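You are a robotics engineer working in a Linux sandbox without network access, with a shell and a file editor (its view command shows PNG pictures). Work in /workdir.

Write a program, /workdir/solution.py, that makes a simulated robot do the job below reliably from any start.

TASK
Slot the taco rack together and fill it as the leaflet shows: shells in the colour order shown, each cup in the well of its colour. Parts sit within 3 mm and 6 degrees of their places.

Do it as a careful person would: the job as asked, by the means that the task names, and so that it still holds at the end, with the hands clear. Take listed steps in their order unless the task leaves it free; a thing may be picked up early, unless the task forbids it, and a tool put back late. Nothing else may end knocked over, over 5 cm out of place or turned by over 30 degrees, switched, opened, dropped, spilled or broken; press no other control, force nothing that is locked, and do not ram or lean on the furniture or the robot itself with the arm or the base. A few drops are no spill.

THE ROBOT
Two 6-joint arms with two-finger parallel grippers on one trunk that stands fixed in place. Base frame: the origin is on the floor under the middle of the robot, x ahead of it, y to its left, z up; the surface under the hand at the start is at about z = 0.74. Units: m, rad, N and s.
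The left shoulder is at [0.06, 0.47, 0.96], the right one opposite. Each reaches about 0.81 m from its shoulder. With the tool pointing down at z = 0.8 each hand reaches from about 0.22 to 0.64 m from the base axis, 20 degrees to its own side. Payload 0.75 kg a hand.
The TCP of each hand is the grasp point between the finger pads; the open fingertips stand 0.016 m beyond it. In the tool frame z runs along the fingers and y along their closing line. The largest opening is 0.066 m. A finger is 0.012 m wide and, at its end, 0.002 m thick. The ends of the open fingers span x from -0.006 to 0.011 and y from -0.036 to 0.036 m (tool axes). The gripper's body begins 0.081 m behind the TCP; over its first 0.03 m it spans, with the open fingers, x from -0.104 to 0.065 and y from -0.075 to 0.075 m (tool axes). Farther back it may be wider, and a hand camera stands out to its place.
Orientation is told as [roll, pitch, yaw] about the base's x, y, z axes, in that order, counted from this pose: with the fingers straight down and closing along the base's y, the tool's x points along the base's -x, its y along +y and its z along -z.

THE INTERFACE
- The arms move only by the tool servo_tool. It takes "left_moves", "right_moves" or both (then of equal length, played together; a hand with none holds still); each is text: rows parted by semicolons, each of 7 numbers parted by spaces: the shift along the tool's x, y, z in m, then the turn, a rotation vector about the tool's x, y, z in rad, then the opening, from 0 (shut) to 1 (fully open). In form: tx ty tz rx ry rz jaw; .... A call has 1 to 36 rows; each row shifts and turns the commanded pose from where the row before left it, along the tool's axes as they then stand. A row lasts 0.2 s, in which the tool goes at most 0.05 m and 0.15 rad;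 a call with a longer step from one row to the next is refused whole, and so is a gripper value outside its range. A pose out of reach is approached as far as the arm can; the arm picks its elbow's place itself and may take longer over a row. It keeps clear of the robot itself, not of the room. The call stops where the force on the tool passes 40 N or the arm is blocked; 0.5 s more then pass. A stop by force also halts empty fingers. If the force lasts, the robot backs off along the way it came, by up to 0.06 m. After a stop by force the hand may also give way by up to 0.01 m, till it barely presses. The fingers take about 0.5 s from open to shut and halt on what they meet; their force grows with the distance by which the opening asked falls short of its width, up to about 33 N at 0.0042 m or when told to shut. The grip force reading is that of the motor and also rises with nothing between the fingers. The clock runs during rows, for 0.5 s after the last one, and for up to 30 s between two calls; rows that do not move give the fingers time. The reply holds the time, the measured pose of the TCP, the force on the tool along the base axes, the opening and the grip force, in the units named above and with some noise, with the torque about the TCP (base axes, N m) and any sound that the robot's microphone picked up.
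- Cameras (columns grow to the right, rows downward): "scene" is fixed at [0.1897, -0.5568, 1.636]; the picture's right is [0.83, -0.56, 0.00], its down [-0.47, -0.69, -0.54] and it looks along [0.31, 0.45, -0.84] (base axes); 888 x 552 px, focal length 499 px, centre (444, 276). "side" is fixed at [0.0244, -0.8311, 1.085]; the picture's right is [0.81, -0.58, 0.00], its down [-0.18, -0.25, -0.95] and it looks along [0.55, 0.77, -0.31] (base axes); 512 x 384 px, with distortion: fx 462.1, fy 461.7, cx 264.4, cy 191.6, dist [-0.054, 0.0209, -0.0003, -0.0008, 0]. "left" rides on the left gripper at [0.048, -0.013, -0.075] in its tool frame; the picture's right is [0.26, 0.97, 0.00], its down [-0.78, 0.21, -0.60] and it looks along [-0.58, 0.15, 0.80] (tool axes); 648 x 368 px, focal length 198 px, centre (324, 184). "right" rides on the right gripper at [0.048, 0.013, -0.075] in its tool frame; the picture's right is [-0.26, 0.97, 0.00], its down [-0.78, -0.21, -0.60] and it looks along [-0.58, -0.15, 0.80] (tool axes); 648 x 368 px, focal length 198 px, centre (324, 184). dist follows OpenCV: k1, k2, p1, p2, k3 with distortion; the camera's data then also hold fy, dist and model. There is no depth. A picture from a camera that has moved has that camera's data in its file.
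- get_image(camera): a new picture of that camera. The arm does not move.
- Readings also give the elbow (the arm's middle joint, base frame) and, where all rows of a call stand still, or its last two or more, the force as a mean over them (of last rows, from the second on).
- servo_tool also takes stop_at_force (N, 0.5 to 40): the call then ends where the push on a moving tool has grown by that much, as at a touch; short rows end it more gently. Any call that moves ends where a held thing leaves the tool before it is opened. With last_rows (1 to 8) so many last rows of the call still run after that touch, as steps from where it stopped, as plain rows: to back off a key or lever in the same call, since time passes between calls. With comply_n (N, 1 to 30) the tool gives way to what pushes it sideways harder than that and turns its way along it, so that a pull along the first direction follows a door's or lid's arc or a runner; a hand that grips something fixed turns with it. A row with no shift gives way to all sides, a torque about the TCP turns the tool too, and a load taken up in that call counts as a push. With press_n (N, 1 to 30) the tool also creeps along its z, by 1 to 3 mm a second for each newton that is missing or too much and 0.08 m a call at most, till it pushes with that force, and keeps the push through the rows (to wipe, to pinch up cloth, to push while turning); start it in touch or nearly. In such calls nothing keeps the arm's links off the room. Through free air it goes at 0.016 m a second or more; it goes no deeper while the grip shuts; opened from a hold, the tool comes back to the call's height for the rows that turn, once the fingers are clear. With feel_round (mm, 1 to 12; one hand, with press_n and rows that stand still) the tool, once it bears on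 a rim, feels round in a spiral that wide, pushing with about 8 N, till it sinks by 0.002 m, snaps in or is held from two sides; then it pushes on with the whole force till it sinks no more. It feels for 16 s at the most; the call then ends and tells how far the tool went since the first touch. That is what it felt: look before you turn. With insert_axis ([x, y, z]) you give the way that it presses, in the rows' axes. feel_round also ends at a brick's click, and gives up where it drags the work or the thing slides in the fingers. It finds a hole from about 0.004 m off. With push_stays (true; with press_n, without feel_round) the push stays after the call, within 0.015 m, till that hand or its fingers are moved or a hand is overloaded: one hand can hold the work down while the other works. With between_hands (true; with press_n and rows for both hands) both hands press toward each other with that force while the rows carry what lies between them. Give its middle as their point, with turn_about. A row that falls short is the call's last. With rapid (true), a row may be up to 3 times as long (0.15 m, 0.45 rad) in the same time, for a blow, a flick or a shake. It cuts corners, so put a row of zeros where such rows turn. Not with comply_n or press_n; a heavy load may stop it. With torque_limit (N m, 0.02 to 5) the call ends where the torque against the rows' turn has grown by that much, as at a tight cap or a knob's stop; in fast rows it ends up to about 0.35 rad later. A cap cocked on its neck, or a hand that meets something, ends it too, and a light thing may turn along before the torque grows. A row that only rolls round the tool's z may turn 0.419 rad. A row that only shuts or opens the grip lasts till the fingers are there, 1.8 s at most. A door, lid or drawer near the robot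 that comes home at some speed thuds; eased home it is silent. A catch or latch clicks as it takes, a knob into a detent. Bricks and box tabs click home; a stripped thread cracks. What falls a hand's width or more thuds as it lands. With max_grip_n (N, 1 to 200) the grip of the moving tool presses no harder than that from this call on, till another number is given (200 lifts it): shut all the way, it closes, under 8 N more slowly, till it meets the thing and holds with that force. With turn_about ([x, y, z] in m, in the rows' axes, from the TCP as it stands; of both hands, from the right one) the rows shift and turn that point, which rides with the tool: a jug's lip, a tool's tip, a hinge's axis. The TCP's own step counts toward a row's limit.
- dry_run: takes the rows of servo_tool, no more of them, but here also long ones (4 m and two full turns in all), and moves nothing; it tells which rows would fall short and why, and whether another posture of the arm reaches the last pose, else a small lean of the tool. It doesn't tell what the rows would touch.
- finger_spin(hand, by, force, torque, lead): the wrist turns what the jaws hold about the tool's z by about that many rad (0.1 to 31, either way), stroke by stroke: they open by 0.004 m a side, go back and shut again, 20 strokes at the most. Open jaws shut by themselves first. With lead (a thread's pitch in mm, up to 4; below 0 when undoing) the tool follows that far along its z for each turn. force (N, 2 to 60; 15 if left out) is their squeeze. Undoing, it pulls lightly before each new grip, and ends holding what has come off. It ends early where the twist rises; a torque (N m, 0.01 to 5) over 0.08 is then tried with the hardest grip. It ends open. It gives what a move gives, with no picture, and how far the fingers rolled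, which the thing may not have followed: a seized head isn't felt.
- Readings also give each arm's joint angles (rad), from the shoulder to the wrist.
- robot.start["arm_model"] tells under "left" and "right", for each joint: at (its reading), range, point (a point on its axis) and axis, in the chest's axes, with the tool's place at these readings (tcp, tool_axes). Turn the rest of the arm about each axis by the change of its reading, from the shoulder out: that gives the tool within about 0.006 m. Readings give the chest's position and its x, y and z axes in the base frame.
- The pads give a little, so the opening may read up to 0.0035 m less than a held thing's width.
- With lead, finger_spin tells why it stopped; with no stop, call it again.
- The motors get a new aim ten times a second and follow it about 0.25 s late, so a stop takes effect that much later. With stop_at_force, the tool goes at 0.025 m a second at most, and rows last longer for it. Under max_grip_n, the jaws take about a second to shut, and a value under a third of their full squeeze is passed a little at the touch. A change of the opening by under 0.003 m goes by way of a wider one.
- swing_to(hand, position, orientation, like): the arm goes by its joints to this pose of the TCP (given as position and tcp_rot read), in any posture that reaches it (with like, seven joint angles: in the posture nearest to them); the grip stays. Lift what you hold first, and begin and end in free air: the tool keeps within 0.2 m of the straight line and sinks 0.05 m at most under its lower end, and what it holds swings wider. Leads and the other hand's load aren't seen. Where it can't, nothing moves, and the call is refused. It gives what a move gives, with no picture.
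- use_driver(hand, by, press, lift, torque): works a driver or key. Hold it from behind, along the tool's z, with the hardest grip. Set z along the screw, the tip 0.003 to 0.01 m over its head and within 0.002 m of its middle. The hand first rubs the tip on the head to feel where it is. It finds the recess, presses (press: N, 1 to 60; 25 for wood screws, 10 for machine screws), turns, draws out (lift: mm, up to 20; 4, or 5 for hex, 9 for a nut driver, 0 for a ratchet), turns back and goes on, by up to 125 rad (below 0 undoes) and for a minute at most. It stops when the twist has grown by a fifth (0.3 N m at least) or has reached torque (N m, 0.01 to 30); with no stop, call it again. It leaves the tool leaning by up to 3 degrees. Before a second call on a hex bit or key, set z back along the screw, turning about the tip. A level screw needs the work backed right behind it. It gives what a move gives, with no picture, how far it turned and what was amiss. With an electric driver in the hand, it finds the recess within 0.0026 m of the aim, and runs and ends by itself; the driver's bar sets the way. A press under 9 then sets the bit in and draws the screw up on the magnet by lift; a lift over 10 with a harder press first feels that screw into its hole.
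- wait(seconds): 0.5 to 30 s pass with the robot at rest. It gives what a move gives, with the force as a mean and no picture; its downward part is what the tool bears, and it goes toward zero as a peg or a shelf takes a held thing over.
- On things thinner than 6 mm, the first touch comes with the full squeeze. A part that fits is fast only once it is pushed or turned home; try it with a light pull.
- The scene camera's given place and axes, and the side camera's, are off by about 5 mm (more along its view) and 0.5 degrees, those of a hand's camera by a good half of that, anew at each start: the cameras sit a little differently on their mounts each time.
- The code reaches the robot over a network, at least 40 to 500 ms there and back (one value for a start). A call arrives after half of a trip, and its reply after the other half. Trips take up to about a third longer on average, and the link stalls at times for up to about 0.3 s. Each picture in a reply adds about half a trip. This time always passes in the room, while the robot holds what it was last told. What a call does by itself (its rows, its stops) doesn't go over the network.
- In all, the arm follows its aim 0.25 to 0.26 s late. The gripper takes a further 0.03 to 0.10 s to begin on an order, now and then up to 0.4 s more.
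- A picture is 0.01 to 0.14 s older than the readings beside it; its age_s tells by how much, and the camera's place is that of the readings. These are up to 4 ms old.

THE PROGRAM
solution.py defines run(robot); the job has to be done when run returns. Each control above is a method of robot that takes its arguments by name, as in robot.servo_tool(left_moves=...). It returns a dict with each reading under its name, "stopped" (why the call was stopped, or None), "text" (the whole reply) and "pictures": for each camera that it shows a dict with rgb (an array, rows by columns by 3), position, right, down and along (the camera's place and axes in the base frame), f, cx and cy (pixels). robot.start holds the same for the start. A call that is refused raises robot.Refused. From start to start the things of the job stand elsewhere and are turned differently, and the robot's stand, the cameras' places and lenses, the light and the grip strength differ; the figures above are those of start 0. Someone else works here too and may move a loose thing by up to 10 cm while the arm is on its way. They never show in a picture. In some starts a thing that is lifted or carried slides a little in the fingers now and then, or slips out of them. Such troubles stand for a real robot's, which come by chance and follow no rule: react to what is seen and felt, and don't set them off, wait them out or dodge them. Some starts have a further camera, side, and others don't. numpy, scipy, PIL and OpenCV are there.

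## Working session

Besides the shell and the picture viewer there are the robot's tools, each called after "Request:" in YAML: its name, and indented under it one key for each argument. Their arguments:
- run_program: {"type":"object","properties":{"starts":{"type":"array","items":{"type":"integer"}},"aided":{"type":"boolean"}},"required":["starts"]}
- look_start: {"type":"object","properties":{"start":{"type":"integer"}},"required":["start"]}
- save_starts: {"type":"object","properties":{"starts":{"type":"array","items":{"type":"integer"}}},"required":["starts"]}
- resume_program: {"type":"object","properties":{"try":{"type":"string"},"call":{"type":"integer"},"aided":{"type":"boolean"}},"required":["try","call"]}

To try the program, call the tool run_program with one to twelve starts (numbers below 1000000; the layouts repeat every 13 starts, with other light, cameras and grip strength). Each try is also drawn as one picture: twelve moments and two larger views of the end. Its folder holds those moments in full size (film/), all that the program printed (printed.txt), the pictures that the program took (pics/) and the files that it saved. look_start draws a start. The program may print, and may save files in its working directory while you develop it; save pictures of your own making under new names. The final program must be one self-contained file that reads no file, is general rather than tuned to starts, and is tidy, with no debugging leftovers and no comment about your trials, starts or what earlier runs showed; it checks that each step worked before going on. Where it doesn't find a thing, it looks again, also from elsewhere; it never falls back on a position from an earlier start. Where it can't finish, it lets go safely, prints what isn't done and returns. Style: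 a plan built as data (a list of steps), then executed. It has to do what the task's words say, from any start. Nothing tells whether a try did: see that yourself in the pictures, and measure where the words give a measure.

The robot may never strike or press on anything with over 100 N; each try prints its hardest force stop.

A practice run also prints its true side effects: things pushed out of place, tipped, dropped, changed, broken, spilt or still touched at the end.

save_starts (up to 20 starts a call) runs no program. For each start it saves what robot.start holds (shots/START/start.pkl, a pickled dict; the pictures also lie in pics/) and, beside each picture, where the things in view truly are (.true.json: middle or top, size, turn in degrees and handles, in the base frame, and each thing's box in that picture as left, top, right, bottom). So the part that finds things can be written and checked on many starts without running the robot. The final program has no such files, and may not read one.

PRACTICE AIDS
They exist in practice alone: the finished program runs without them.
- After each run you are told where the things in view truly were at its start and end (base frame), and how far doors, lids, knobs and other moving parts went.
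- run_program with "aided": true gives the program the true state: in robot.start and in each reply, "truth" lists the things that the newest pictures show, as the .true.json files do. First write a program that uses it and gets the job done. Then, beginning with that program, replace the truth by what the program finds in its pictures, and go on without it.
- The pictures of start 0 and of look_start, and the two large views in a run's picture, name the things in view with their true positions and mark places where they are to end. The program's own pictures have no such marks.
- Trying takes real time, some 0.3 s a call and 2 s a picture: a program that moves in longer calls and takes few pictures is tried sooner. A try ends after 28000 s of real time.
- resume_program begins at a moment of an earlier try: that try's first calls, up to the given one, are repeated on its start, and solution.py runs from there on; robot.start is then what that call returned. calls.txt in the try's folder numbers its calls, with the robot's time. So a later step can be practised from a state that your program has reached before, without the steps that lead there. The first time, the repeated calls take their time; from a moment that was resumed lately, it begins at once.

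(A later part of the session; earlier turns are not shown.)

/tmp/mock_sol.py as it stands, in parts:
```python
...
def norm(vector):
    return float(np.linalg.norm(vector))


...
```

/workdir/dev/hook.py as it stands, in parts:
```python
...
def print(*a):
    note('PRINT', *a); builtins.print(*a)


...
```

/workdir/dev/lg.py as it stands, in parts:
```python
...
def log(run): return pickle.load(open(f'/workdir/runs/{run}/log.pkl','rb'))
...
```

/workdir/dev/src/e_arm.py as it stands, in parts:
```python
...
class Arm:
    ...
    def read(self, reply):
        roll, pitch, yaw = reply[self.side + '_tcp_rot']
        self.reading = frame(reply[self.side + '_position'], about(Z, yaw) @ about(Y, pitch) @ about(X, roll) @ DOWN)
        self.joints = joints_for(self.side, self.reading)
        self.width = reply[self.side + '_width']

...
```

```bash
cd /workdir/dev; export OMP_NUM_THREADS=1 OPENBLAS_NUM_THREADS=1; cat > mv.py <<'EOF'
"""python mv.py run [from to]: true moves of things that are not being handled"""
exec(open('/workdir/dev/lg.py').read())
run=sys.argv[1]; L=log(run); lo,hi=(map(int,sys.argv[2:4]) if len(sys.argv)>3 else (0,9999)); known=[]
notes=open(f'/workdir/runs/{run}/notes.txt').read().split('\n')
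ev=[(int(l[1:].split()[0]),l.split('] ',1)[1][:90]) for l in notes if l[:1]=='[' and any(k in l for k in('STEP','SET_IN','let go','lower','PRINT','pick','tug','haul','SOUND','put down'))]
for i,(n,k,r) in enumerate(L):
    if n=='get_image':
        for t in r.get('truth') or []:
            c=np.array(t['centre']); same=[o for o in known if o['name']==t['name'] and norm(np.array(o['centre'])-c)<.012]
            if same:
                o=same[0]; d=(c-o['centre'])*1e3
                if (abs(d).max()>.9 or abs(t['tilt']-o['tilt'])>1) and c[2]<.8045: ev.append((i-.5,'      %s %s d %s yaw %s tilt %s'%(t['name'],t['centre'],d.round(),t['yaw'],t['tilt'])))
                known.remove(o)
            known.append(t)
for c,s in sorted(ev,key=lambda e:e[0]):
    if lo<=c<=hi: print(int(c+.5),s)
EOF
python mv.py 032_start156 250 700; python mv.py 032_start143 100 560 | grep -v "^[0-9]* lower"
```

```text
252 SET_IN
264 lower
269       notched rail [0.398, -0.048, 0.78] d [0. 1. 0.] yaw -99.0 tilt 0
269       notched rail [0.339, -0.039, 0.78] d [ 0. -1.  0.] yaw -99.0 tilt 0
269       taco shell [0.381, 0.032, 0.803] d [ 2.  1. -9.] yaw 81.0 tilt 0
270 lowered True
271       notched rail [0.339, -0.038, 0.78] d [0. 1. 0.] yaw -99.0 tilt 0
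274       cross foot [0.35, -0.155, 0.772] d [0. 0. 0.] yaw -99.0 tilt 2
274       cross foot [0.386, 0.068, 0.772] d [0. 0. 0.] yaw -99.0 tilt 2
279 lower
284       taco shell [0.378, 0.031, 0.803] d [ 0.  0. -8.] yaw 82.0 tilt 0
285 lowered True
287 let go
293 STEP set in a yellow shell in bay 3
293 tug yellow shell right [ 73.7 -41.6] 156.94 tilt 35.00 draw
306 pick yellow shell right cost 1.80 grip 2 [ 67.8 -38.9]
315 SET_IN
330 lower
335       taco shell [0.368, -0.068, 0.803] d [ 2.  0. -9.] yaw 81.0 tilt 0
336 lowered True
346 lower
351       taco shell [0.366, -0.069, 0.803] d [  3.  -1. -10.] yaw 81.0 tilt 1
352 lowered True
354 let go
360 STEP set in a purple shell in bay 2
360 pick purple shell right cost 0.68 grip 0 [ 54.4 -44.4]
370 SET_IN
388 lower
393       taco shell [0.372, -0.018, 0.803] d [  0.  -1. -11.] yaw -99.0 tilt 0
394 lowered True
403 lower
408       taco shell [0.371, -0.017, 0.803] d [  1.  -1. -10.] yaw -99.0 tilt 0
409 lowered True
419 lower
424       notched rail [0.398, -0.047, 0.78] d [0. 1. 0.] yaw -99.0 tilt 0
424       cross foot [0.386, 0.069, 0.772] d [0. 1. 0.] yaw -99.0 tilt 2
424       taco shell [0.378, 0.032, 0.803] d [0. 1. 0.] yaw 82.0 tilt 1
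424       taco shell [0.373, -0.016, 0.804] d [2. 1. 1.] yaw -99.0 tilt 5
425 lowered True
426       cross foot [0.35, -0.154, 0.772] d [0. 1. 0.] yaw -99.0 tilt 2
427       notched rail [0.399, -0.047, 0.78] d [1. 0. 0.] yaw -99.0 tilt 0
429       notched rail [0.398, -0.047, 0.78] d [-1.  0.  0.] yaw -99.0 tilt 0
429       taco shell [0.378, 0.031, 0.803] d [ 0. -1.  0.] yaw 82.0 tilt 0
439 lower
441       cross foot [0.35, -0.155, 0.772] d [ 0. -1.  0.] yaw -99.0 tilt 2
441       notched rail [0.398, -0.048, 0.78] d [ 0. -1.  0.] yaw -99.0 tilt 0
442       cross foot [0.386, 0.068, 0.772] d [ 0. -1.  0.] yaw -99.0 tilt 2
444       cross foot [0.35, -0.154, 0.772] d [0. 1. 0.] yaw -99.0 tilt 2
444       notched rail [0.399, -0.047, 0.78] d [1. 1. 0.] yaw -99.0 tilt 0
444       cross foot [0.386, 0.069, 0.772] d [0. 1. 0.] yaw -99.0 tilt 2
444       taco shell [0.378, 0.033, 0.803] d [0. 2. 0.] yaw 82.0 tilt 3
444       taco shell [0.374, -0.016, 0.803] d [  1.   2. -10.] yaw -99.0 tilt 6
445       cross foot [0.387, 0.069, 0.772] d [1. 0. 0.] yaw -99.0 tilt 2
445       taco shell [0.374, -0.016, 0.803] d [  1.   2. -10.] yaw -99.0 tilt 6
445 lowered True
447 let go
452       taco board [0.363, -0.078, 0.749] d [0. 1. 0.] yaw -99.0 tilt 0
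452       cross foot [0.351, -0.152, 0.772] d [1. 2. 0.] yaw -99.0 tilt 5
452       notched rail [0.399, -0.046, 0.78] d [0. 1. 0.] yaw -99.0 tilt 0
452       cross foot [0.387, 0.071, 0.772] d [0. 2. 0.] yaw -99.0 tilt 5
452       notched rail [0.339, -0.037, 0.78] d [0. 1. 0.] yaw -99.0 tilt 0
452       taco shell [0.367, -0.067, 0.803] d [1. 2. 0.] yaw 81.0 tilt 0
452       taco shell [0.38, 0.035, 0.803] d [2. 2. 0.] yaw 81.0 tilt 0
452       taco shell [0.374, -0.018, 0.803] d [ 0. -2.  0.] yaw -99.0 tilt 0
453       taco shell [0.374, -0.018, 0.803] d [ 0. -2.  0.] yaw -99.0 tilt 0
453 STEP set in a purple shell in bay 4
453 tug purple shell right [ 71. -30.] 147.53 tilt 33.00 
466 pick purple shell right cost 4.17 grip 3 [ 70.2 -32.2]
474 PRINT set in a purple shell in bay 4: the fingers met something on the way to the purple s
476 pick purple shell right cost 4.20 grip 3 [ 70.2 -32.2]
485 put down purple shell [ 49. -32.]
487 let go
491 pick purple shell right cost 0.23 grip 0 [ 49.  -31.8]
501 SET_IN
511 lower
516       taco shell [0.357, -0.115, 0.803] d [ 0.  1. -8.] yaw -99.0 tilt 0
517 lowered True
518       taco shell [0.357, -0.116, 0.803] d [ 0. -1.  0.] yaw -99.0 tilt 1
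519 let go
524       taco shell [0.357, -0.115, 0.803] d [0. 1. 0.] yaw -99.0 tilt 0
525 STEP set in the red cup
525 pick red cup right cost 0.01 grip 1 [ 31.6 -29.5]
534 SET_IN
542       salsa cup [0.378, -0.209, 0.787] d [  3.   2. -11.] yaw 19.0 tilt 1
543       salsa cup [0.378, -0.21, 0.787] d [ 0. -1.  0.] yaw 19.0 tilt 1
543 lower
545       notched rail [0.339, -0.036, 0.78] d [0. 1. 0.] yaw -99.0 tilt 0
548       taco board [0.364, -0.077, 0.749] d [1. 1. 0.] yaw -99.0 tilt 0
548       cross foot [0.352, -0.152, 0.772] d [1. 0. 0.] yaw -99.0 tilt 5
548       notched rail [0.4, -0.045, 0.78] d [1. 1. 0.] yaw -99.0 tilt 0
548       cross foot [0.388, 0.072, 0.772] d [1. 1. 0.] yaw -99.0 tilt 5
548       notched rail [0.34, -0.036, 0.78] d [1. 0. 0.] yaw -99.0 tilt 0
548       taco shell [0.368, -0.067, 0.803] d [1. 0. 0.] yaw 81.0 tilt 0
548       taco shell [0.358, -0.114, 0.803] d [1. 1. 0.] yaw -98.0 tilt 0
548       taco shell [0.375, -0.017, 0.803] d [1. 1. 0.] yaw -99.0 tilt 0
548       salsa cup [0.38, -0.208, 0.771] d [2. 1. 0.] yaw 19.0 tilt 0
549       taco shell [0.368, -0.066, 0.803] d [0. 1. 0.] yaw 81.0 tilt 0
549       taco shell [0.375, -0.017, 0.803] d [1. 1. 0.] yaw -99.0 tilt 0
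549 lowered False
551       cross foot [0.353, -0.151, 0.772] d [1. 1. 0.] yaw -99.0 tilt 4
551       taco shell [0.38, 0.036, 0.803] d [0. 1. 0.] yaw 81.0 tilt 0
551       salsa cup [0.378, -0.21, 0.782] d [ 0.  0. -5.] yaw 19.0 tilt 1
552       salsa cup [0.378, -0.21, 0.782] d [-2. -2. 11.] yaw 19.0 tilt 1
555       salsa cup [0.379, -0.208, 0.782] d [1. 2. 0.] yaw 19.0 tilt 2
556       salsa cup [0.379, -0.208, 0.781] d [ 1.  2. -1.] yaw 19.0 tilt 2
556 lower
558       notched rail [0.341, -0.036, 0.78] d [1. 0. 0.] yaw -99.0 tilt 0
558       salsa cup [0.38, -0.208, 0.771] d [  1.   0. -11.] yaw 19.0 tilt 2
559       taco board [0.365, -0.077, 0.749] d [1. 0. 0.] yaw -99.0 tilt 0
559       taco shell [0.359, -0.114, 0.803] d [1. 0. 0.] yaw -98.0 tilt 0
559       taco shell [0.381, 0.036, 0.803] d [1. 0. 0.] yaw 81.0 tilt 0
559       salsa cup [0.38, -0.208, 0.771] d [  1.   0. -10.] yaw 19.0 tilt 1
561       notched rail [0.4, -0.044, 0.78] d [0. 1. 0.] yaw -99.0 tilt 0
561       notched rail [0.341, -0.035, 0.78] d [0. 1. 0.] yaw -99.0 tilt 0
561       salsa cup [0.381, -0.208, 0.771] d [1. 0. 0.] yaw 20.0 tilt 1
562       notched rail [0.401, -0.044, 0.78] d [1. 0. 0.] yaw -99.0 tilt 0
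562       salsa cup [0.381, -0.208, 0.771] d [1. 0. 0.] yaw 20.0 tilt 1
562 lowered False
564       taco board [0.365, -0.076, 0.749] d [0. 1. 0.] yaw -99.0 tilt 0
564       cross foot [0.388, 0.073, 0.772] d [0. 1. 0.] yaw -99.0 tilt 5
564       taco shell [0.369, -0.066, 0.803] d [1. 0. 0.] yaw 81.0 tilt 0
564       taco shell [0.376, -0.016, 0.803] d [1. 1. 0.] yaw -99.0 tilt 0
564       salsa cup [0.379, -0.209, 0.782] d [-2. -1. 11.] yaw 19.0 tilt 1
565       taco shell [0.376, -0.016, 0.803] d [1. 1. 0.] yaw -99.0 tilt 0
565       salsa cup [0.379, -0.209, 0.782] d [-2. -1. 11.] yaw 19.0 tilt 1
568       salsa cup [0.38, -0.209, 0.782] d [1. 0. 0.] yaw 19.0 tilt 1
569       salsa cup [0.38, -0.209, 0.782] d [1. 0. 0.] yaw 19.0 tilt 1
569 lower
571       taco shell [0.359, -0.113, 0.803] d [0. 1. 0.] yaw -98.0 tilt 0
571       salsa cup [0.381, -0.208, 0.771] d [  1.   1. -11.] yaw 19.0 tilt 0
572       salsa cup [0.381, -0.208, 0.771] d [  1.   1. -11.] yaw 19.0 tilt 0
574       taco board [0.367, -0.075, 0.749] d [2. 1. 0.] yaw -98.0 tilt 0
574       cross foot [0.355, -0.15, 0.772] d [2. 1. 0.] yaw -98.0 tilt 4
574       notched rail [0.402, -0.043, 0.78] d [1. 1. 0.] yaw -99.0 tilt 0
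574       cross foot [0.389, 0.074, 0.772] d [1. 1. 0.] yaw -98.0 tilt 4
574       notched rail [0.342, -0.034, 0.78] d [1. 1. 0.] yaw -99.0 tilt 0
574       taco shell [0.37, -0.065, 0.803] d [1. 1. 0.] yaw 82.0 tilt 0
574       taco shell [0.361, -0.113, 0.803] d [2. 0. 0.] yaw -98.0 tilt 0
574       taco shell [0.382, 0.037, 0.803] d [1. 1. 0.] yaw 82.0 tilt 0
574       taco shell [0.377, -0.015, 0.803] d [1. 1. 0.] yaw -98.0 tilt 0
574       salsa cup [0.383, -0.207, 0.771] d [2. 1. 0.] yaw 20.0 tilt 0
575       taco shell [0.377, -0.015, 0.803] d [1. 1. 0.] yaw -98.0 tilt 0
575       salsa cup [0.383, -0.207, 0.771] d [2. 1. 0.] yaw 20.0 tilt 0
575 lowered False
577       salsa cup [0.381, -0.209, 0.781] d [-2. -2. 10.] yaw 19.0 tilt 1
578       salsa cup [0.382, -0.209, 0.782] d [-1. -2. 11.] yaw 19.0 tilt 1
581       salsa cup [0.382, -0.208, 0.781] d [1. 1. 0.] yaw 19.0 tilt 1
582       salsa cup [0.382, -0.208, 0.781] d [ 0.  1. -1.] yaw 19.0 tilt 1
582 lower
584       cross foot [0.356, -0.149, 0.772] d [1. 1. 0.] yaw -98.0 tilt 4
584       notched rail [0.403, -0.042, 0.78] d [1. 1. 0.] yaw -98.0 tilt 0
584       notched rail [0.343, -0.034, 0.78] d [1. 0. 0.] yaw -98.0 tilt 0
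584       taco shell [0.371, -0.064, 0.803] d [1. 1. 0.] yaw 82.0 tilt 0
584       taco shell [0.362, -0.112, 0.803] d [1. 1. 0.] yaw -98.0 tilt 0
584       taco shell [0.382, 0.038, 0.803] d [0. 1. 0.] yaw 82.0 tilt 0
584       salsa cup [0.384, -0.206, 0.771] d [  2.   2. -10.] yaw 20.0 tilt 1
585       salsa cup [0.384, -0.206, 0.771] d [  2.   2. -10.] yaw 20.0 tilt 0
587       taco board [0.369, -0.074, 0.749] d [2. 1. 0.] yaw -98.0 tilt 0
587       cross foot [0.358, -0.148, 0.772] d [2. 1. 0.] yaw -98.0 tilt 4
587       notched rail [0.404, -0.041, 0.78] d [1. 1. 0.] yaw -98.0 tilt 0
587       cross foot [0.39, 0.075, 0.772] d [1. 1. 0.] yaw -98.0 tilt 4
587       notched rail [0.344, -0.033, 0.78] d [1. 1. 0.] yaw -98.0 tilt 0
587       taco shell [0.372, -0.063, 0.803] d [1. 1. 0.] yaw 82.0 tilt 0
587       taco shell [0.363, -0.111, 0.803] d [1. 1. 0.] yaw -98.0 tilt 0
587       taco shell [0.383, 0.039, 0.803] d [1. 1. 0.] yaw 82.0 tilt 0
587       taco shell [0.379, -0.014, 0.803] d [2. 1. 0.] yaw -98.0 tilt 0
587       salsa cup [0.386, -0.205, 0.771] d [2. 1. 0.] yaw 19.0 tilt 1
588       taco board [0.369, -0.073, 0.749] d [0. 1. 0.] yaw -98.0 tilt 0
588       taco shell [0.384, 0.039, 0.803] d [1. 0. 0.] yaw 82.0 tilt 0
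588       taco shell [0.379, -0.014, 0.803] d [2. 1. 0.] yaw -98.0 tilt 0
588       salsa cup [0.386, -0.205, 0.771] d [2. 1. 0.] yaw 19.0 tilt 1
588 lowered False
593       salsa cup [0.386, -0.206, 0.781] d [ 0. -1. 10.] yaw 19.0 tilt 3
594       salsa cup [0.385, -0.206, 0.781] d [-1. -1. 10.] yaw 19.0 tilt 3
594 lower
596       taco board [0.371, -0.071, 0.749] d [2. 2. 0.] yaw -98.0 tilt 0
596       cross foot [0.36, -0.147, 0.772] d [2. 1. 0.] yaw -98.0 tilt 3
596       notched rail [0.406, -0.039, 0.78] d [2. 2. 0.] yaw -98.0 tilt 0
596       cross foot [0.392, 0.077, 0.772] d [2. 2. 0.] yaw -98.0 tilt 3
596       notched rail [0.346, -0.031, 0.78] d [2. 2. 0.] yaw -98.0 tilt 0
596       taco shell [0.374, -0.061, 0.803] d [2. 2. 0.] yaw 82.0 tilt 0
596       taco shell [0.365, -0.109, 0.803] d [2. 2. 0.] yaw -97.0 tilt 0
596       taco shell [0.385, 0.041, 0.803] d [1. 2. 0.] yaw 82.0 tilt 0
596       taco shell [0.38, -0.012, 0.803] d [1. 2. 0.] yaw -98.0 tilt 0
596       salsa cup [0.388, -0.202, 0.771] d [  2.   4. -10.] yaw 19.0 tilt 0
597       cross foot [0.36, -0.146, 0.772] d [0. 1. 0.] yaw -98.0 tilt 3
597       taco shell [0.38, -0.012, 0.803] d [1. 2. 0.] yaw -98.0 tilt 0
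597       salsa cup [0.389, -0.202, 0.771] d [  4.   4. -10.] yaw 19.0 tilt 0
599       taco board [0.372, -0.07, 0.749] d [1. 1. 0.] yaw -98.0 tilt 0
599       cross foot [0.362, -0.146, 0.772] d [2. 0. 0.] yaw -98.0 tilt 3
599       notched rail [0.407, -0.038, 0.78] d [1. 1. 0.] yaw -98.0 tilt 0
599       cross foot [0.393, 0.078, 0.772] d [1. 1. 0.] yaw -98.0 tilt 2
599       notched rail [0.347, -0.03, 0.78] d [1. 1. 0.] yaw -98.0 tilt 0
599       taco shell [0.375, -0.06, 0.803] d [1. 1. 0.] yaw 82.0 tilt 0
599       taco shell [0.367, -0.108, 0.803] d [2. 1. 0.] yaw -97.0 tilt 0
599       taco shell [0.386, 0.042, 0.803] d [1. 1. 0.] yaw 83.0 tilt 0
599       taco shell [0.382, -0.01, 0.803] d [2. 2. 0.] yaw -98.0 tilt 0
599       salsa cup [0.391, -0.201, 0.771] d [3. 1. 0.] yaw 20.0 tilt 0
600       taco shell [0.382, -0.01, 0.803] d [2. 2. 0.] yaw -98.0 tilt 0
600       salsa cup [0.391, -0.201, 0.771] d [2. 1. 0.] yaw 20.0 tilt 0
600 lowered False
601 PRINT set in the red cup: the red cup would not go in
603       cross foot [0.362, -0.145, 0.772] d [0. 1. 0.] yaw -97.0 tilt 2
603       notched rail [0.408, -0.037, 0.78] d [1. 1. 0.] yaw -98.0 tilt 0
603       notched rail [0.348, -0.03, 0.78] d [1. 0. 0.] yaw -98.0 tilt 0
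603       taco shell [0.376, -0.06, 0.803] d [1. 0. 0.] yaw 82.0 tilt 0
603 put down red cup [ 49. -22.]
605 let go
610 pick red cup right cost 0.00 grip 1 [ 48.9 -22. ]
619 SET_IN
623       salsa cup [0.388, -0.202, 0.797] d [-1.  0.  0.] yaw 5.0 tilt 1
624       salsa cup [0.388, -0.203, 0.797] d [ 0. -1.  0.] yaw 5.0 tilt 1
627       salsa cup [0.391, -0.2, 0.786] d [7. 6. 3.] yaw 5.0 tilt 0
628       salsa cup [0.391, -0.2, 0.786] d [  3.   3. -11.] yaw 5.0 tilt 0
628 lower
630       taco board [0.373, -0.07, 0.749] d [1. 0. 0.] yaw -98.0 tilt 0
631       notched rail [0.348, -0.029, 0.78] d [0. 1. 0.] yaw -98.0 tilt 0
631       taco shell [0.367, -0.107, 0.803] d [0. 1. 0.] yaw -97.0 tilt 0
631 lowered True
631 let go
637       cross foot [0.393, 0.079, 0.772] d [0. 1. 0.] yaw -97.0 tilt 2
637       taco shell [0.376, -0.059, 0.803] d [0. 1. 0.] yaw 82.0 tilt 0
637       taco shell [0.386, 0.043, 0.803] d [0. 1. 0.] yaw 83.0 tilt 0
638 STEP set in the green cup
638 pick green cup right cost 0.12 grip 1 [ 34.9 -45.2]
648 SET_IN
652       guacamole cup [0.319, -0.193, 0.797] d [ 0.  0. -1.] yaw -42.0 tilt 1
656       guacamole cup [0.322, -0.192, 0.786] d [  3.   1. -11.] yaw -42.0 tilt 1
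657 lower
660 lowered True
660 let go
667 PRINT set in the green cup: the green cup does not sit well
677 STEP look the rack over
693 STEP take the hands away
695 PRINT The taco rack is built and filled.
696 PRINT END -1,-1,0 -1,0,0 -1,0,0 -2,0,0 -3,-3,1! 0,1,1 0,1,1 -2,-1,1 -1,1,2 0,0,2
103       cross foot [0.413, 0.164, 0.779] d [ 3. -3. -7.] yaw -109.0 tilt 0
106       cross foot [0.416, 0.163, 0.779] d [ 3. -1.  0.] yaw -109.0 tilt 0
109       cross foot [0.411, 0.167, 0.785] d [-5.  4.  6.] yaw -109.0 tilt 1
112       cross foot [0.411, 0.167, 0.784] d [ 0.  0. -1.] yaw -109.0 tilt 4
115       cross foot [0.413, 0.163, 0.779] d [ 2. -4. -5.] yaw -109.0 tilt 0
118       cross foot [0.416, 0.161, 0.779] d [ 3. -2.  0.] yaw -109.0 tilt 0
121       cross foot [0.412, 0.165, 0.785] d [-4.  4.  6.] yaw -109.0 tilt 1
122       cross foot [0.412, 0.164, 0.785] d [ 0. -1.  0.] yaw -109.0 tilt 1
125       cross foot [0.411, 0.167, 0.784] d [-1.  3. -1.] yaw -110.0 tilt 4
126       cross foot [0.411, 0.167, 0.783] d [ 0.  0. -1.] yaw -110.0 tilt 4
128       taco board [0.364, 0.026, 0.749] d [ 2. -1.  0.] yaw -110.0 tilt 0
128       cross foot [0.414, 0.165, 0.775] d [ 3. -2. -8.] yaw -110.0 tilt 4
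129 let go
135       taco board [0.364, 0.025, 0.749] d [ 0. -1.  0.] yaw -110.0 tilt 0
135       cross foot [0.414, 0.165, 0.772] d [ 0.  0. -3.] yaw -110.0 tilt 0
136 PRINT set in the outer cross foot: the cross foot does not sit well
147 STEP set in the inner cross foot
147 pick cross foot left cost 0.12 grip 4 [53.2 22.3]
157 SET_IN
166       cross foot [0.34, -0.049, 0.789] d [ 0.  0. -1.] yaw -110.0 tilt 4
169 let go
175       taco board [0.365, 0.025, 0.749] d [1. 0. 0.] yaw -110.0 tilt 0
175       cross foot [0.339, -0.047, 0.772] d [0. 1. 0.] yaw -110.0 tilt 0
176 STEP set in the first rail
176 pick notched rail left cost 0.00 grip 3 [54.  25.8]
185       slotted holder [0.535, 0.244, 0.751] d [0. 1. 0.] yaw -101.0 tilt 0
185 SET_IN
203       cross foot [0.34, -0.047, 0.772] d [1. 0. 0.] yaw -110.0 tilt 2
203       cross foot [0.415, 0.166, 0.772] d [1. 1. 0.] yaw -110.0 tilt 3
204       cross foot [0.339, -0.047, 0.772] d [-1.  0.  0.] yaw -110.0 tilt 0
204       cross foot [0.415, 0.165, 0.772] d [ 0. -1.  0.] yaw -110.0 tilt 1
204       notched rail [0.349, 0.07, 0.782] d [ 0.  0. -1.] yaw -110.0 tilt 1
206       cross foot [0.339, -0.048, 0.772] d [ 0. -1.  0.] yaw -110.0 tilt 0
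206       notched rail [0.35, 0.069, 0.78] d [ 1. -1. -2.] yaw -110.0 tilt 1
207 let go
213       notched rail [0.349, 0.069, 0.78] d [-1.  0.  0.] yaw -110.0 tilt 0
214 STEP set in the second rail
214 pick notched rail left cost 0.00 grip 3 [54.7 29.2]
223 SET_IN
237       notched rail [0.406, 0.049, 0.784] d [0. 1. 0.] yaw -110.0 tilt 1
239       cross foot [0.34, -0.048, 0.773] d [1. 0. 1.] yaw -110.0 tilt 1
239       notched rail [0.406, 0.048, 0.78] d [ 0. -1. -4.] yaw -109.0 tilt 1
239       notched rail [0.35, 0.069, 0.78] d [1. 0. 0.] yaw -110.0 tilt 1
240 let go
246       cross foot [0.339, -0.048, 0.772] d [-1.  0. -1.] yaw -110.0 tilt 0
246       notched rail [0.349, 0.069, 0.78] d [-1.  0.  0.] yaw -110.0 tilt 0
247 STEP slide the board to where the rack can be filled
247 haul (77.0, array([36., -8.]), -100, 'right', (0.05, np.float64(0.5)), 14, [])
261       salsa cup [0.338, -0.239, 0.76] d [-1. -9.  0.] yaw 51.0 tilt 0
268       taco board [0.361, -0.078, 0.749] d [ 0. -1.  0.] yaw -100.0 tilt 0
268       cross foot [0.348, -0.154, 0.772] d [ 0. -1.  0.] yaw -100.0 tilt 0
268       cross foot [0.386, 0.069, 0.772] d [ 0. -1.  0.] yaw -100.0 tilt 0
268       notched rail [0.338, -0.037, 0.78] d [ 0. -1.  0.] yaw -100.0 tilt 1
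268 haul None
268 STEP set in a yellow shell in bay 1
268 pick yellow shell right cost 5.32 grip 3 [ 46.4 -32. ]
277 SET_IN
298       cross foot [0.348, -0.153, 0.772] d [0. 1. 0.] yaw -100.0 tilt 3
298       notched rail [0.397, -0.046, 0.78] d [0. 1. 0.] yaw -100.0 tilt 0
298       cross foot [0.387, 0.07, 0.772] d [1. 1. 0.] yaw -100.0 tilt 3
298       notched rail [0.338, -0.036, 0.78] d [0. 1. 0.] yaw -100.0 tilt 1
298       taco shell [0.38, 0.035, 0.803] d [  1.   2. -11.] yaw 81.0 tilt 3
300       cross foot [0.348, -0.152, 0.772] d [0. 1. 0.] yaw -100.0 tilt 3
303       cross foot [0.348, -0.152, 0.772] d [0. 0. 0.] yaw -100.0 tilt 5
303       cross foot [0.387, 0.071, 0.772] d [0. 1. 0.] yaw -100.0 tilt 5
318       taco shell [0.377, 0.036, 0.804] d [ 0.  3. -8.] yaw 80.0 tilt 5
319       notched rail [0.398, -0.046, 0.78] d [1. 0. 0.] yaw -100.0 tilt 0
323       notched rail [0.397, -0.046, 0.78] d [-1.  0.  0.] yaw -100.0 tilt 0
334       notched rail [0.398, -0.046, 0.78] d [1. 0. 0.] yaw -100.0 tilt 0
334       cross foot [0.387, 0.07, 0.772] d [ 0. -1.  0.] yaw -100.0 tilt 4
334       taco shell [0.379, 0.035, 0.803] d [ 0.  0. -8.] yaw 80.0 tilt 7
337 let go
342       cross foot [0.387, 0.071, 0.772] d [0. 1. 0.] yaw -100.0 tilt 4
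342       taco shell [0.379, 0.031, 0.803] d [ 0. -4.  0.] yaw 80.0 tilt 0
343 STEP set in a yellow shell in bay 3
343 tug yellow shell right [ 73.9 -41.8] 156.56 tilt 35.00 draw
356 pick yellow shell right cost 2.15 grip 2 [ 68.5 -39.1]
365 SET_IN
385       cross foot [0.348, -0.153, 0.772] d [ 0. -1.  0.] yaw -100.0 tilt 1
385       notched rail [0.398, -0.047, 0.78] d [ 0. -1.  0.] yaw -100.0 tilt 0
385       cross foot [0.387, 0.069, 0.772] d [ 0. -2.  0.] yaw -100.0 tilt 1
385       notched rail [0.338, -0.037, 0.78] d [ 0. -1.  0.] yaw -100.0 tilt 0
385       taco shell [0.366, -0.068, 0.803] d [ 1.  1. -8.] yaw 80.0 tilt 0
388       notched rail [0.397, -0.047, 0.78] d [-1.  0.  0.] yaw -100.0 tilt 0
390       cross foot [0.348, -0.154, 0.772] d [ 0. -1.  0.] yaw -100.0 tilt 0
401       taco shell [0.363, -0.067, 0.803] d [ 0.  0. -9.] yaw 81.0 tilt 1
404 let go
409       taco shell [0.363, -0.066, 0.803] d [0. 1. 0.] yaw 81.0 tilt 0
410 STEP set in a purple shell in bay 2
410 pick purple shell right cost 1.29 grip 0 [ 54.5 -44.4]
420 SET_IN
441       taco shell [0.369, -0.018, 0.803] d [-1. -2. -9.] yaw -100.0 tilt 0
456       cross foot [0.348, -0.153, 0.772] d [0. 1. 0.] yaw -100.0 tilt 3
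456       notched rail [0.398, -0.046, 0.78] d [1. 1. 0.] yaw -100.0 tilt 0
456       cross foot [0.387, 0.07, 0.772] d [0. 1. 0.] yaw -100.0 tilt 3
456       notched rail [0.338, -0.036, 0.78] d [0. 1. 0.] yaw -100.0 tilt 0
456       taco shell [0.379, 0.032, 0.803] d [0. 1. 0.] yaw 80.0 tilt 1
456       taco shell [0.37, -0.014, 0.803] d [ 0. -1. -9.] yaw -100.0 tilt 4
457       cross foot [0.348, -0.152, 0.772] d [0. 1. 0.] yaw -100.0 tilt 3
457       taco shell [0.379, 0.033, 0.803] d [0. 1. 0.] yaw 80.0 tilt 2
459 let go
464       taco shell [0.379, 0.034, 0.803] d [0. 1. 0.] yaw 80.0 tilt 0
464       taco shell [0.369, -0.017, 0.803] d [-1. -3.  0.] yaw -99.0 tilt 0
465 STEP set in a purple shell in bay 4
465 tug purple shell right [ 71.  -30.2] 147.37 tilt 33.00 
478 pick purple shell right cost 4.15 grip 3 [ 70.2 -32.3]
488 put down purple shell [ 49. -32.]
490 let go
494 pick purple shell right cost 0.24 grip 0 [ 48.8 -31.9]
503 SET_IN
525       taco shell [0.354, -0.116, 0.803] d [  0.  -2. -10.] yaw 81.0 tilt 1
539       taco shell [0.356, -0.115, 0.803] d [  2.  -1. -11.] yaw 81.0 tilt 1
542 let go
548 STEP set in the red cup
548 pick red cup right cost 0.01 grip 1 [ 31.5 -29.6]
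550 PRINT set in the red cup: the red cup has been moved
551 pick red cup right cost 0.03 grip 1 [ 33.6 -27.7]
```

```bash
cd /workdir/dev; wc -l src/*.py; ls runs 2>/dev/null | tail -5; ls /workdir /workdir/runs 2>/dev/null | tail -40
```

```text
   129 src/a_geo.py
   127 src/b_shape.py
   100 src/c_kit.py
   338 src/d_vision.py
   286 src/e_arm.py
   192 src/f_things.py
   254 src/g_plan.py
   295 src/h_bench.py
   416 src/i_job.py
  2137 total
025_start131
025_start132
025_start133
025_start134
025_start135
025_start136
025_start137
025_start138
025_start139
025_start140
025_start141
026_start132
027_start132
028_start132
029_start132
030_start132
031_start143
031_start144
031_start145
031_start146
031_start147
031_start148
031_start149
031_start150
031_start151
031_start152
031_start153
031_start154
032_start143
032_start144
032_start146
032_start147
032_start148
032_start149
032_start150
032_start151
032_start152
032_start153
032_start155
032_start156
```

```bash
cd /workdir/dev; cat src/h_bench.py
```

```text
# ---------------------------------------------------------------- knowing the table and moving over it

REGION = grid((0.17, 0.86), (-0.66, 0.5), 6 * MM)
PARKS = [(0.22, 0.42, 1.0), (0.24, 0.17, 1.04)]
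SURE, LIKELY = 0.55, 0.38
ROUGHLY = np.array([7 * MM, 7 * MM, 0, 0, 0, 3 * DEG])
NEARLY = np.array([2 * MM, 2 * MM, 0, 0, 0, 0.8 * DEG])


class Bench:
    """The arms and the things, with the means to look at them and to move among them."""

    def __init__(self, robot):
        self.robot = robot
        self.arms = {side: Arm(robot, side) for side in SHOULDERS}
        self.board, self.holder = Thing(BOARD_KIND), Thing(HOLDER_KIND)
        self.bystanders = [Thing(TURNTABLE_KIND), Thing(LEAFLET_KIND)]
        self.parts = [Thing(kind, frame((0, y, 6 * MM)), self.holder) for kind, y in HOLDER_STOCK]
        self.parts += [Thing(kind) for kind in LOOSE_STOCK]
        self.things = [self.board, self.holder, *self.bystanders, *self.parts]
        self.scene_pose = camera_pose(robot.start['pictures']['scene'])
        self.scene, self.decoys = None, []

    def other(self, arm):
        return next(other for other in self.arms.values() if other is not arm)

    def load(self, arm):
        return next((thing for thing in self.parts if thing.bearer is arm), None)

    def bodies(self, *without):
        return [thing.body for thing in self.things if thing not in without]

    def group(self, root):
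        """The things that rest on a thing, with itself."""
        return [thing for thing in self.things if thing.root is root]

    def outline(self, root):
        return [(thing.kind.shape, inverse(root.pose) @ thing.pose) for thing in self.group(root)]

    # ------------------------------------------------------------ moving

    def missing(self):
        return [thing for thing in self.things if thing.lost and thing not in self.bystanders]

    def way_to(self, arm, goal, bodies=()):
        """A clear way for a hand, or None; and points on the hand and on its load."""
        load, points = self.load(arm), hand_points(max(arm.width, arm.jaw * OPEN))
        if load:
            points = np.vstack([points, carry(load.place, load.kind.points)])
        floor = [(PALM_FLOOR[0], raised(SAME, 0.06))] if self.missing() else []
        routes = [route] if load and load.kind.stands else [route, joint_route]
        return clear_way(arm.side, arm.goal, goal, points, [*FURNITURE, *floor, *self.bodies(load), *bodies], routes), points

    def in_the_way(self, other, poses, points):
        """Whether an arm comes near the points on their way through the poses, and nearer than it is at first."""
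        rooms = clearance(carry(np.array(poses), points), other.bodies)
        return rooms.min() < min(0.025, rooms[0] - 2 * MM)

    def travel(self, arm, goal, then=()):
        """Take a hand to a pose through free air; the other arm makes room for that, and for the poses after it."""
        way, points = self.way_to(arm, goal)
        if way is None and not self.load(arm):
            self.park(arm)
            way, points = self.way_to(arm, goal)
        if way is None:
            raise Trouble(f'the {arm.side} arm has no clear way')
        other = self.other(arm)
        if self.in_the_way(other, [*way, *then], points) and not self.load(other):
            self.park(other)
        arm.follow(way)

    def park(self, arm, spot=PARKS[0]):
        goal = pointing(np.multiply(spot, (1, arm.sign, 1)), 0)
        if arm.on_track and norm(gap(arm.goal, goal)) < 0.01:
            return
        way = arm.on_track and (self.way_to(arm, goal, self.other(arm).bodies)[0] or self.way_to(arm, goal)[0])
        if way:
            arm.follow(way)
        else:
            self.lift_clear(arm)
            arm.swing(goal)

    def lift_clear(self, arm, height=0.15):
        rise = TABLE + height - carry(arm.goal, TIP)[2]
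        if rise > 0:
            arm.shift(within_reach(arm.side, raised(arm.goal, rise)), 0.015)

    def clear_viewpoints(self, arm, tools, bodies=()):
        """(cost, tool) of those viewpoints that the arm can take with room to spare, the easiest first."""
        bodies = [*FURNITURE, *self.bodies(), *bodies]
        costs = strain(arm.side, tools) + 4 * np.linalg.norm(tools[:, :3, 3] - arm.goal[:3, 3], axis=1)
        able = np.isfinite(costs)
        costs[able] += crowding(clearance(carry(tools[able], hand_points(OPEN)), bodies), 0.025, 0.045)
        return [(costs[index], tools[index]) for index in np.argsort(costs) if np.isfinite(costs[index])]

    def watch(self, arm, thing, pose, bodies=()):
        """Put a hand where its camera best sees a thing at a pose, and the board; tells whether there is such a place."""
        others = [*self.bodies(thing, self.board), *self.other(arm).bodies]
        slack = freedom(pose, pose, [2 * MM, 1 * MM, 2 * MM, 1 * DEG, 2 * DEG, 0.5 * DEG])
        tools = np.array([*viewpoints(arm, carry(pose, thing.kind.middle)), arm.goal])
        options = []
        for cost, tool in self.clear_viewpoints(arm, tools, [*bodies, *self.other(arm).bodies])[:50]:
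            view = arm.view_from(tool)
            doubts = (doubt(view, thing.kind.shape, pose, slack, others)
                      + doubt(view, BOARD, self.board.pose, arm.wobble(self.board.pose, 2), [*others, (thing.kind.shape, pose)]))
            options.append((cost + 6 * doubts, tool))
        tried = []
        for _, tool in sorted(options, key=lambda option: option[0])[:16]:
            if len(tried) < 2 and all(norm(gap(tool, other)[:3]) > 0.06 for other in tried):
                arm.set_jaws(OPEN, wait=False)
                way, points = self.way_to(arm, tool)
                if way and not self.in_the_way(self.other(arm), way, points):
                    arm.follow(way)
                    tried.append(tool)
                    if self.anchor(arm, arm.look()):
                        break
        return bool(tried)

    # ------------------------------------------------------------ finding things

    def overview(self, data=None):
        data = data or self.robot.get_image(camera='scene')['pictures']['scene']
        arms = [body for arm in self.arms.values() for body in arm.bodies]
        self.scene = Picture(data, self.scene_pose, Picture(data, self.scene_pose, blockers=arms).table_gain(), arms)
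        return self.scene

    def candidates(self, picture, thing, region=REGION):
        """(merit, pose) of the places where a picture may show a thing that stands on the table."""
        kind = thing.kind
        others = [other.body for other in self.things if not other.root.lost and other.root is not thing]
        yaws = {LEAFLET_KIND: (-0.5, 0.5), TURNTABLE_KIND: (0, 0.01)}.get(kind, (0, 2 * np.pi / len(kind.twins)))
        found = spot(picture, self.outline(thing), [(STANDING, yaws)], kind.key, region, others, 5 if kind.stands else 3)
        if len(kind.twins) > 2:
            ring = at_height(circle(0.040), 0.03)
            found = [(merit * (1 - excess(lookup(picture.tone('wood'), picture.project(carry(pose, ring))).mean(), 0.4, 0.6)), pose)
                     for merit, pose in found]
        return [(merit, level(pose)) for merit, pose in found]

    def vacant(self, thing, pose):
        """Whether a thing could stand at a pose: no other is known there, and it was not looked for there in vain."""
        core = carry(pose, at_height((np.vstack([thing.kind.sole, thing.kind.middle]) + thing.kind.middle)[:, :2] / 2, 0.01))
        known = [other.body for other in self.things if not other.root.lost and other.root is not thing]
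        in_vain = sum(kind is thing.kind and norm(place[:2, 3] - pose[:2, 3]) < 0.03 for kind, place in self.decoys)
        return clearance(core, known) > 0 and in_vain < 2

    def outlooks(self):
        """Pictures of the table, from ever more places."""
        for park in PARKS:
            for arm in self.arms.values():
                self.park(arm, park)
            yield self.overview()
        for arm in self.arms.values():
            self.park(arm)
        for arm, (x, y, heading) in itertools.product(self.arms.values(), ((0.42, 0.36, 0), (0.33, 0.14, -0.6))):
            if not self.load(arm):
                arm.set_jaws(OPEN, wait=False)
                self.travel(arm, pointing((x, y * arm.sign, 0.98), heading * arm.sign, 40 * DEG))
                yield arm.look()

    def survey(self, needed=None):
        """Look for the things whose places are not known, until those that are needed are found."""
        needed, seen = needed or self.missing(), {thing.kind: [] for thing in self.things if thing.lost}
        if not any(thing.lost for thing in needed):
            return
        for count, picture in enumerate(self.outlooks()):
            for kind, found in seen.items():
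                missing = [thing for thing in self.things if thing.lost and thing.kind is kind]
                if missing:
                    found += self.candidates(picture, missing[0])
                for thing in missing:
                    merit, pose = max((place for place in found if self.vacant(thing, place[1])),
                                      key=lambda place: place[0], default=(0, None))
                    if merit > (SURE if count < 2 and thing in self.parts else LIKELY):
                        thing.place, thing.lost = pose, False
            if not any(thing.lost for thing in needed):
                return
        raise Trouble('not found: ' + ', '.join(thing.kind.name for thing in needed if thing.lost))

    def fit_near(self, arm, picture, thing, guess, sizes, wobble=1.0):
        """(merit, fit) of a standing thing, with all that rests on it, near a guess in a hand's picture."""
        parts, others = self.outline(thing), self.bodies(*self.group(thing)) + self.other(arm).bodies
        slack = np.c_[freedom(guess, guess, sizes), arm.wobble(guess, wobble)]
        fit = locate(picture, parts, guess, slack, others)
        return np.sqrt(fit.support * likeness(picture, parts, fit.pose, others)), fit

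    def sight(self, arm, picture, thing, sizes, wobble=1.0):
        """Place a standing thing by a hand's picture, which is searched if the thing isn't where it was."""
        last = level(thing.pose)
        merit, fit = self.fit_near(arm, picture, thing, last, sizes, wobble)
        if merit < SURE:
            nearby = REGION[np.linalg.norm(REGION - carry(last, thing.kind.key[1])[:2], axis=1) < 0.15]
            guesses = [pose for _, pose in self.candidates(picture, thing, nearby) if self.vacant(thing, pose)]
            fits = [self.fit_near(arm, picture, thing, guess, ROUGHLY, wobble) for guess in guesses]
            merit, fit = max([(merit, fit), *fits], key=lambda option: option[0])
        if merit < LIKELY:
            thing.lost = True
            self.decoys.append((thing.kind, last))
            raise Trouble(f'the {thing.kind.name} is not where it was')
        thing.place = fit.pose
        return gap(last, fit.pose)

    # ------------------------------------------------------------ measuring

    def anchor(self, arm, picture):
        """Place the board by a hand's picture, where that shows enough of it."""
        board, others = level(self.board.pose), self.bodies(self.board) + self.other(arm).bodies
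        fit = locate(picture, [(BOARD, SAME)], board, np.c_[freedom(board, board, NEARLY), arm.wobble(board, 1.5)], others)
        if fit.support > 0.55 and fit.count > 25:
            self.board.place = fit.pose
            return True
        return False

    def pictures_of_rack(self, arms):
        """A picture from each hand, placed so that all agree on the board as the last one sees it."""
        pictures, places, anchored = [], [], False
        for arm in arms:
            pictures.append(arm.look())
            anchored |= self.anchor(arm, pictures[-1])
            places.append(inverse(self.board.pose) @ pictures[-1].pose)
        if not anchored and len(arms) > 1 and norm(self.sight(arms[0], pictures[0], self.board, ROUGHLY)[:2]) > 0.01:
            raise Trouble('the board has been moved')
        for arm, picture, place in zip(arms, pictures, places):
            picture.pose = self.board.pose @ place if anchored else picture.pose
            picture.blockers += self.other(arm).bodies
        return pictures

    def measure(self, thing, pictures, slack):
        """Place a part by pictures, the most telling first; returns how well it fits that one."""
        parts, others, best = [(thing.kind.shape, SAME)], self.bodies(thing), (-1, None)
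        for widening in (1, 3):
            fit = locate(pictures[0], parts, thing.pose, slack * widening, others)
            best = max(best, (fit.support if fit.count > 15 else 0, fit), key=lambda option: option[0])
            if best[0] > 0.65:
                break
        support, fit = best
        if support > LIKELY:
            for picture in pictures[1:]:
                fit = refine(picture, parts, fit.pose, np.linalg.cholesky(fit.spread), others=others, reaches=(3, 2, 2, 1.5))
            thing.put(fit.pose, thing.bearer)
        return support

    # ------------------------------------------------------------ calibration

    def calibration_views(self, arm):
        """Five poses that show the board, as unlike in their joint angles as can be had with ease."""
        tools = np.vstack([viewpoints(arm, carry(self.board.pose, (x, 0, BOARD_TOP)), (0.22, 0.28), (-30, 0, 30))
                           for x in (-0.08, 0.08)])
        tools = tools[carry(tools, hand_points(OPEN))[..., 2].min(1) > TABLE + 0.085]
        costs, tools = map(np.array, zip(*self.clear_viewpoints(arm, tools)))
        joints, chosen = joints_for(arm.side, tools) * (3, 2, 2, 1, 1.5, 0.7), [costs.argmin()]
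        while len(chosen) < 5:
            chosen.append((np.linalg.norm(joints[:, None] - joints[chosen], axis=2).min(1) - 0.15 * costs).argmax())
        return tools[chosen[:1] + sorted(chosen[1:], key=lambda index: joints[index, 5])]

    def calibrate_camera(self, arm):
        for spot in ((0.29, 0.22), (0.32, 0.38), (0.30, 0.06)):
            self.travel(arm, pointing((spot[0], spot[1] * arm.sign, 0.885), 0, -22 * DEG))
            pictures, widths = [], []
            for width in (OPEN / 2, OPEN):
                arm.set_jaws(width)
                pictures.append(arm.look())
                widths.append(arm.width)
            mount, support = find_mount(arm.side, pictures, widths)
            if support > 0.75:
                arm.mount = mount
                return
        raise Trouble(f'the {arm.side} camera does not show its fingers well')

    def calibrate(self):
        """Find how the cameras sit and how far the joints' readings are off, from pictures of the board."""
        self.survey([self.board])
        seen_from_afar, sightings = self.board.pose, []
        for arm in self.arms.values():
            self.calibrate_camera(arm)
            for count, tool in enumerate(self.calibration_views(arm)):
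                self.travel(arm, tool)
                board = self.board.pose
                self.sight(arm, arm.look(), self.board, ROUGHLY, wobble=(10, 6, 4, 3, 3)[count])
                sightings.append((arm.side, arm.joints, inverse(arm.pose) @ self.board.pose))
                offsets, self.board.place, misfits = find_offsets(sightings, level(board))
                for each in self.arms.values():
                    each.offsets, each.goal = offsets[each.side], tool_at(each.side, joints_for(each.side, each.goal)
                                                                          + offsets[each.side] - each.offsets)
            self.park(arm)
        if np.median(misfits.reshape(2, -1), axis=1).max() > 3:
            raise Trouble('the views of the board disagree')
        board, picture = self.board.pose, self.overview()
        slack = freedom(board, self.scene_pose, [8 * MM, 8 * MM, 15 * MM] + [0.7 * DEG] * 3)
        fits = [refine(picture, [(BOARD, SAME)], board, slack, start) for start in
                (seen_from_afar, search(picture, [(BOARD, SAME)], board, slack))]
        self.scene_pose = board @ inverse(max(fits, key=lambda fit: fit.count).pose) @ self.scene_pose
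        for thing in self.things:
            thing.lost = thing.bearer is None and thing is not self.board
```

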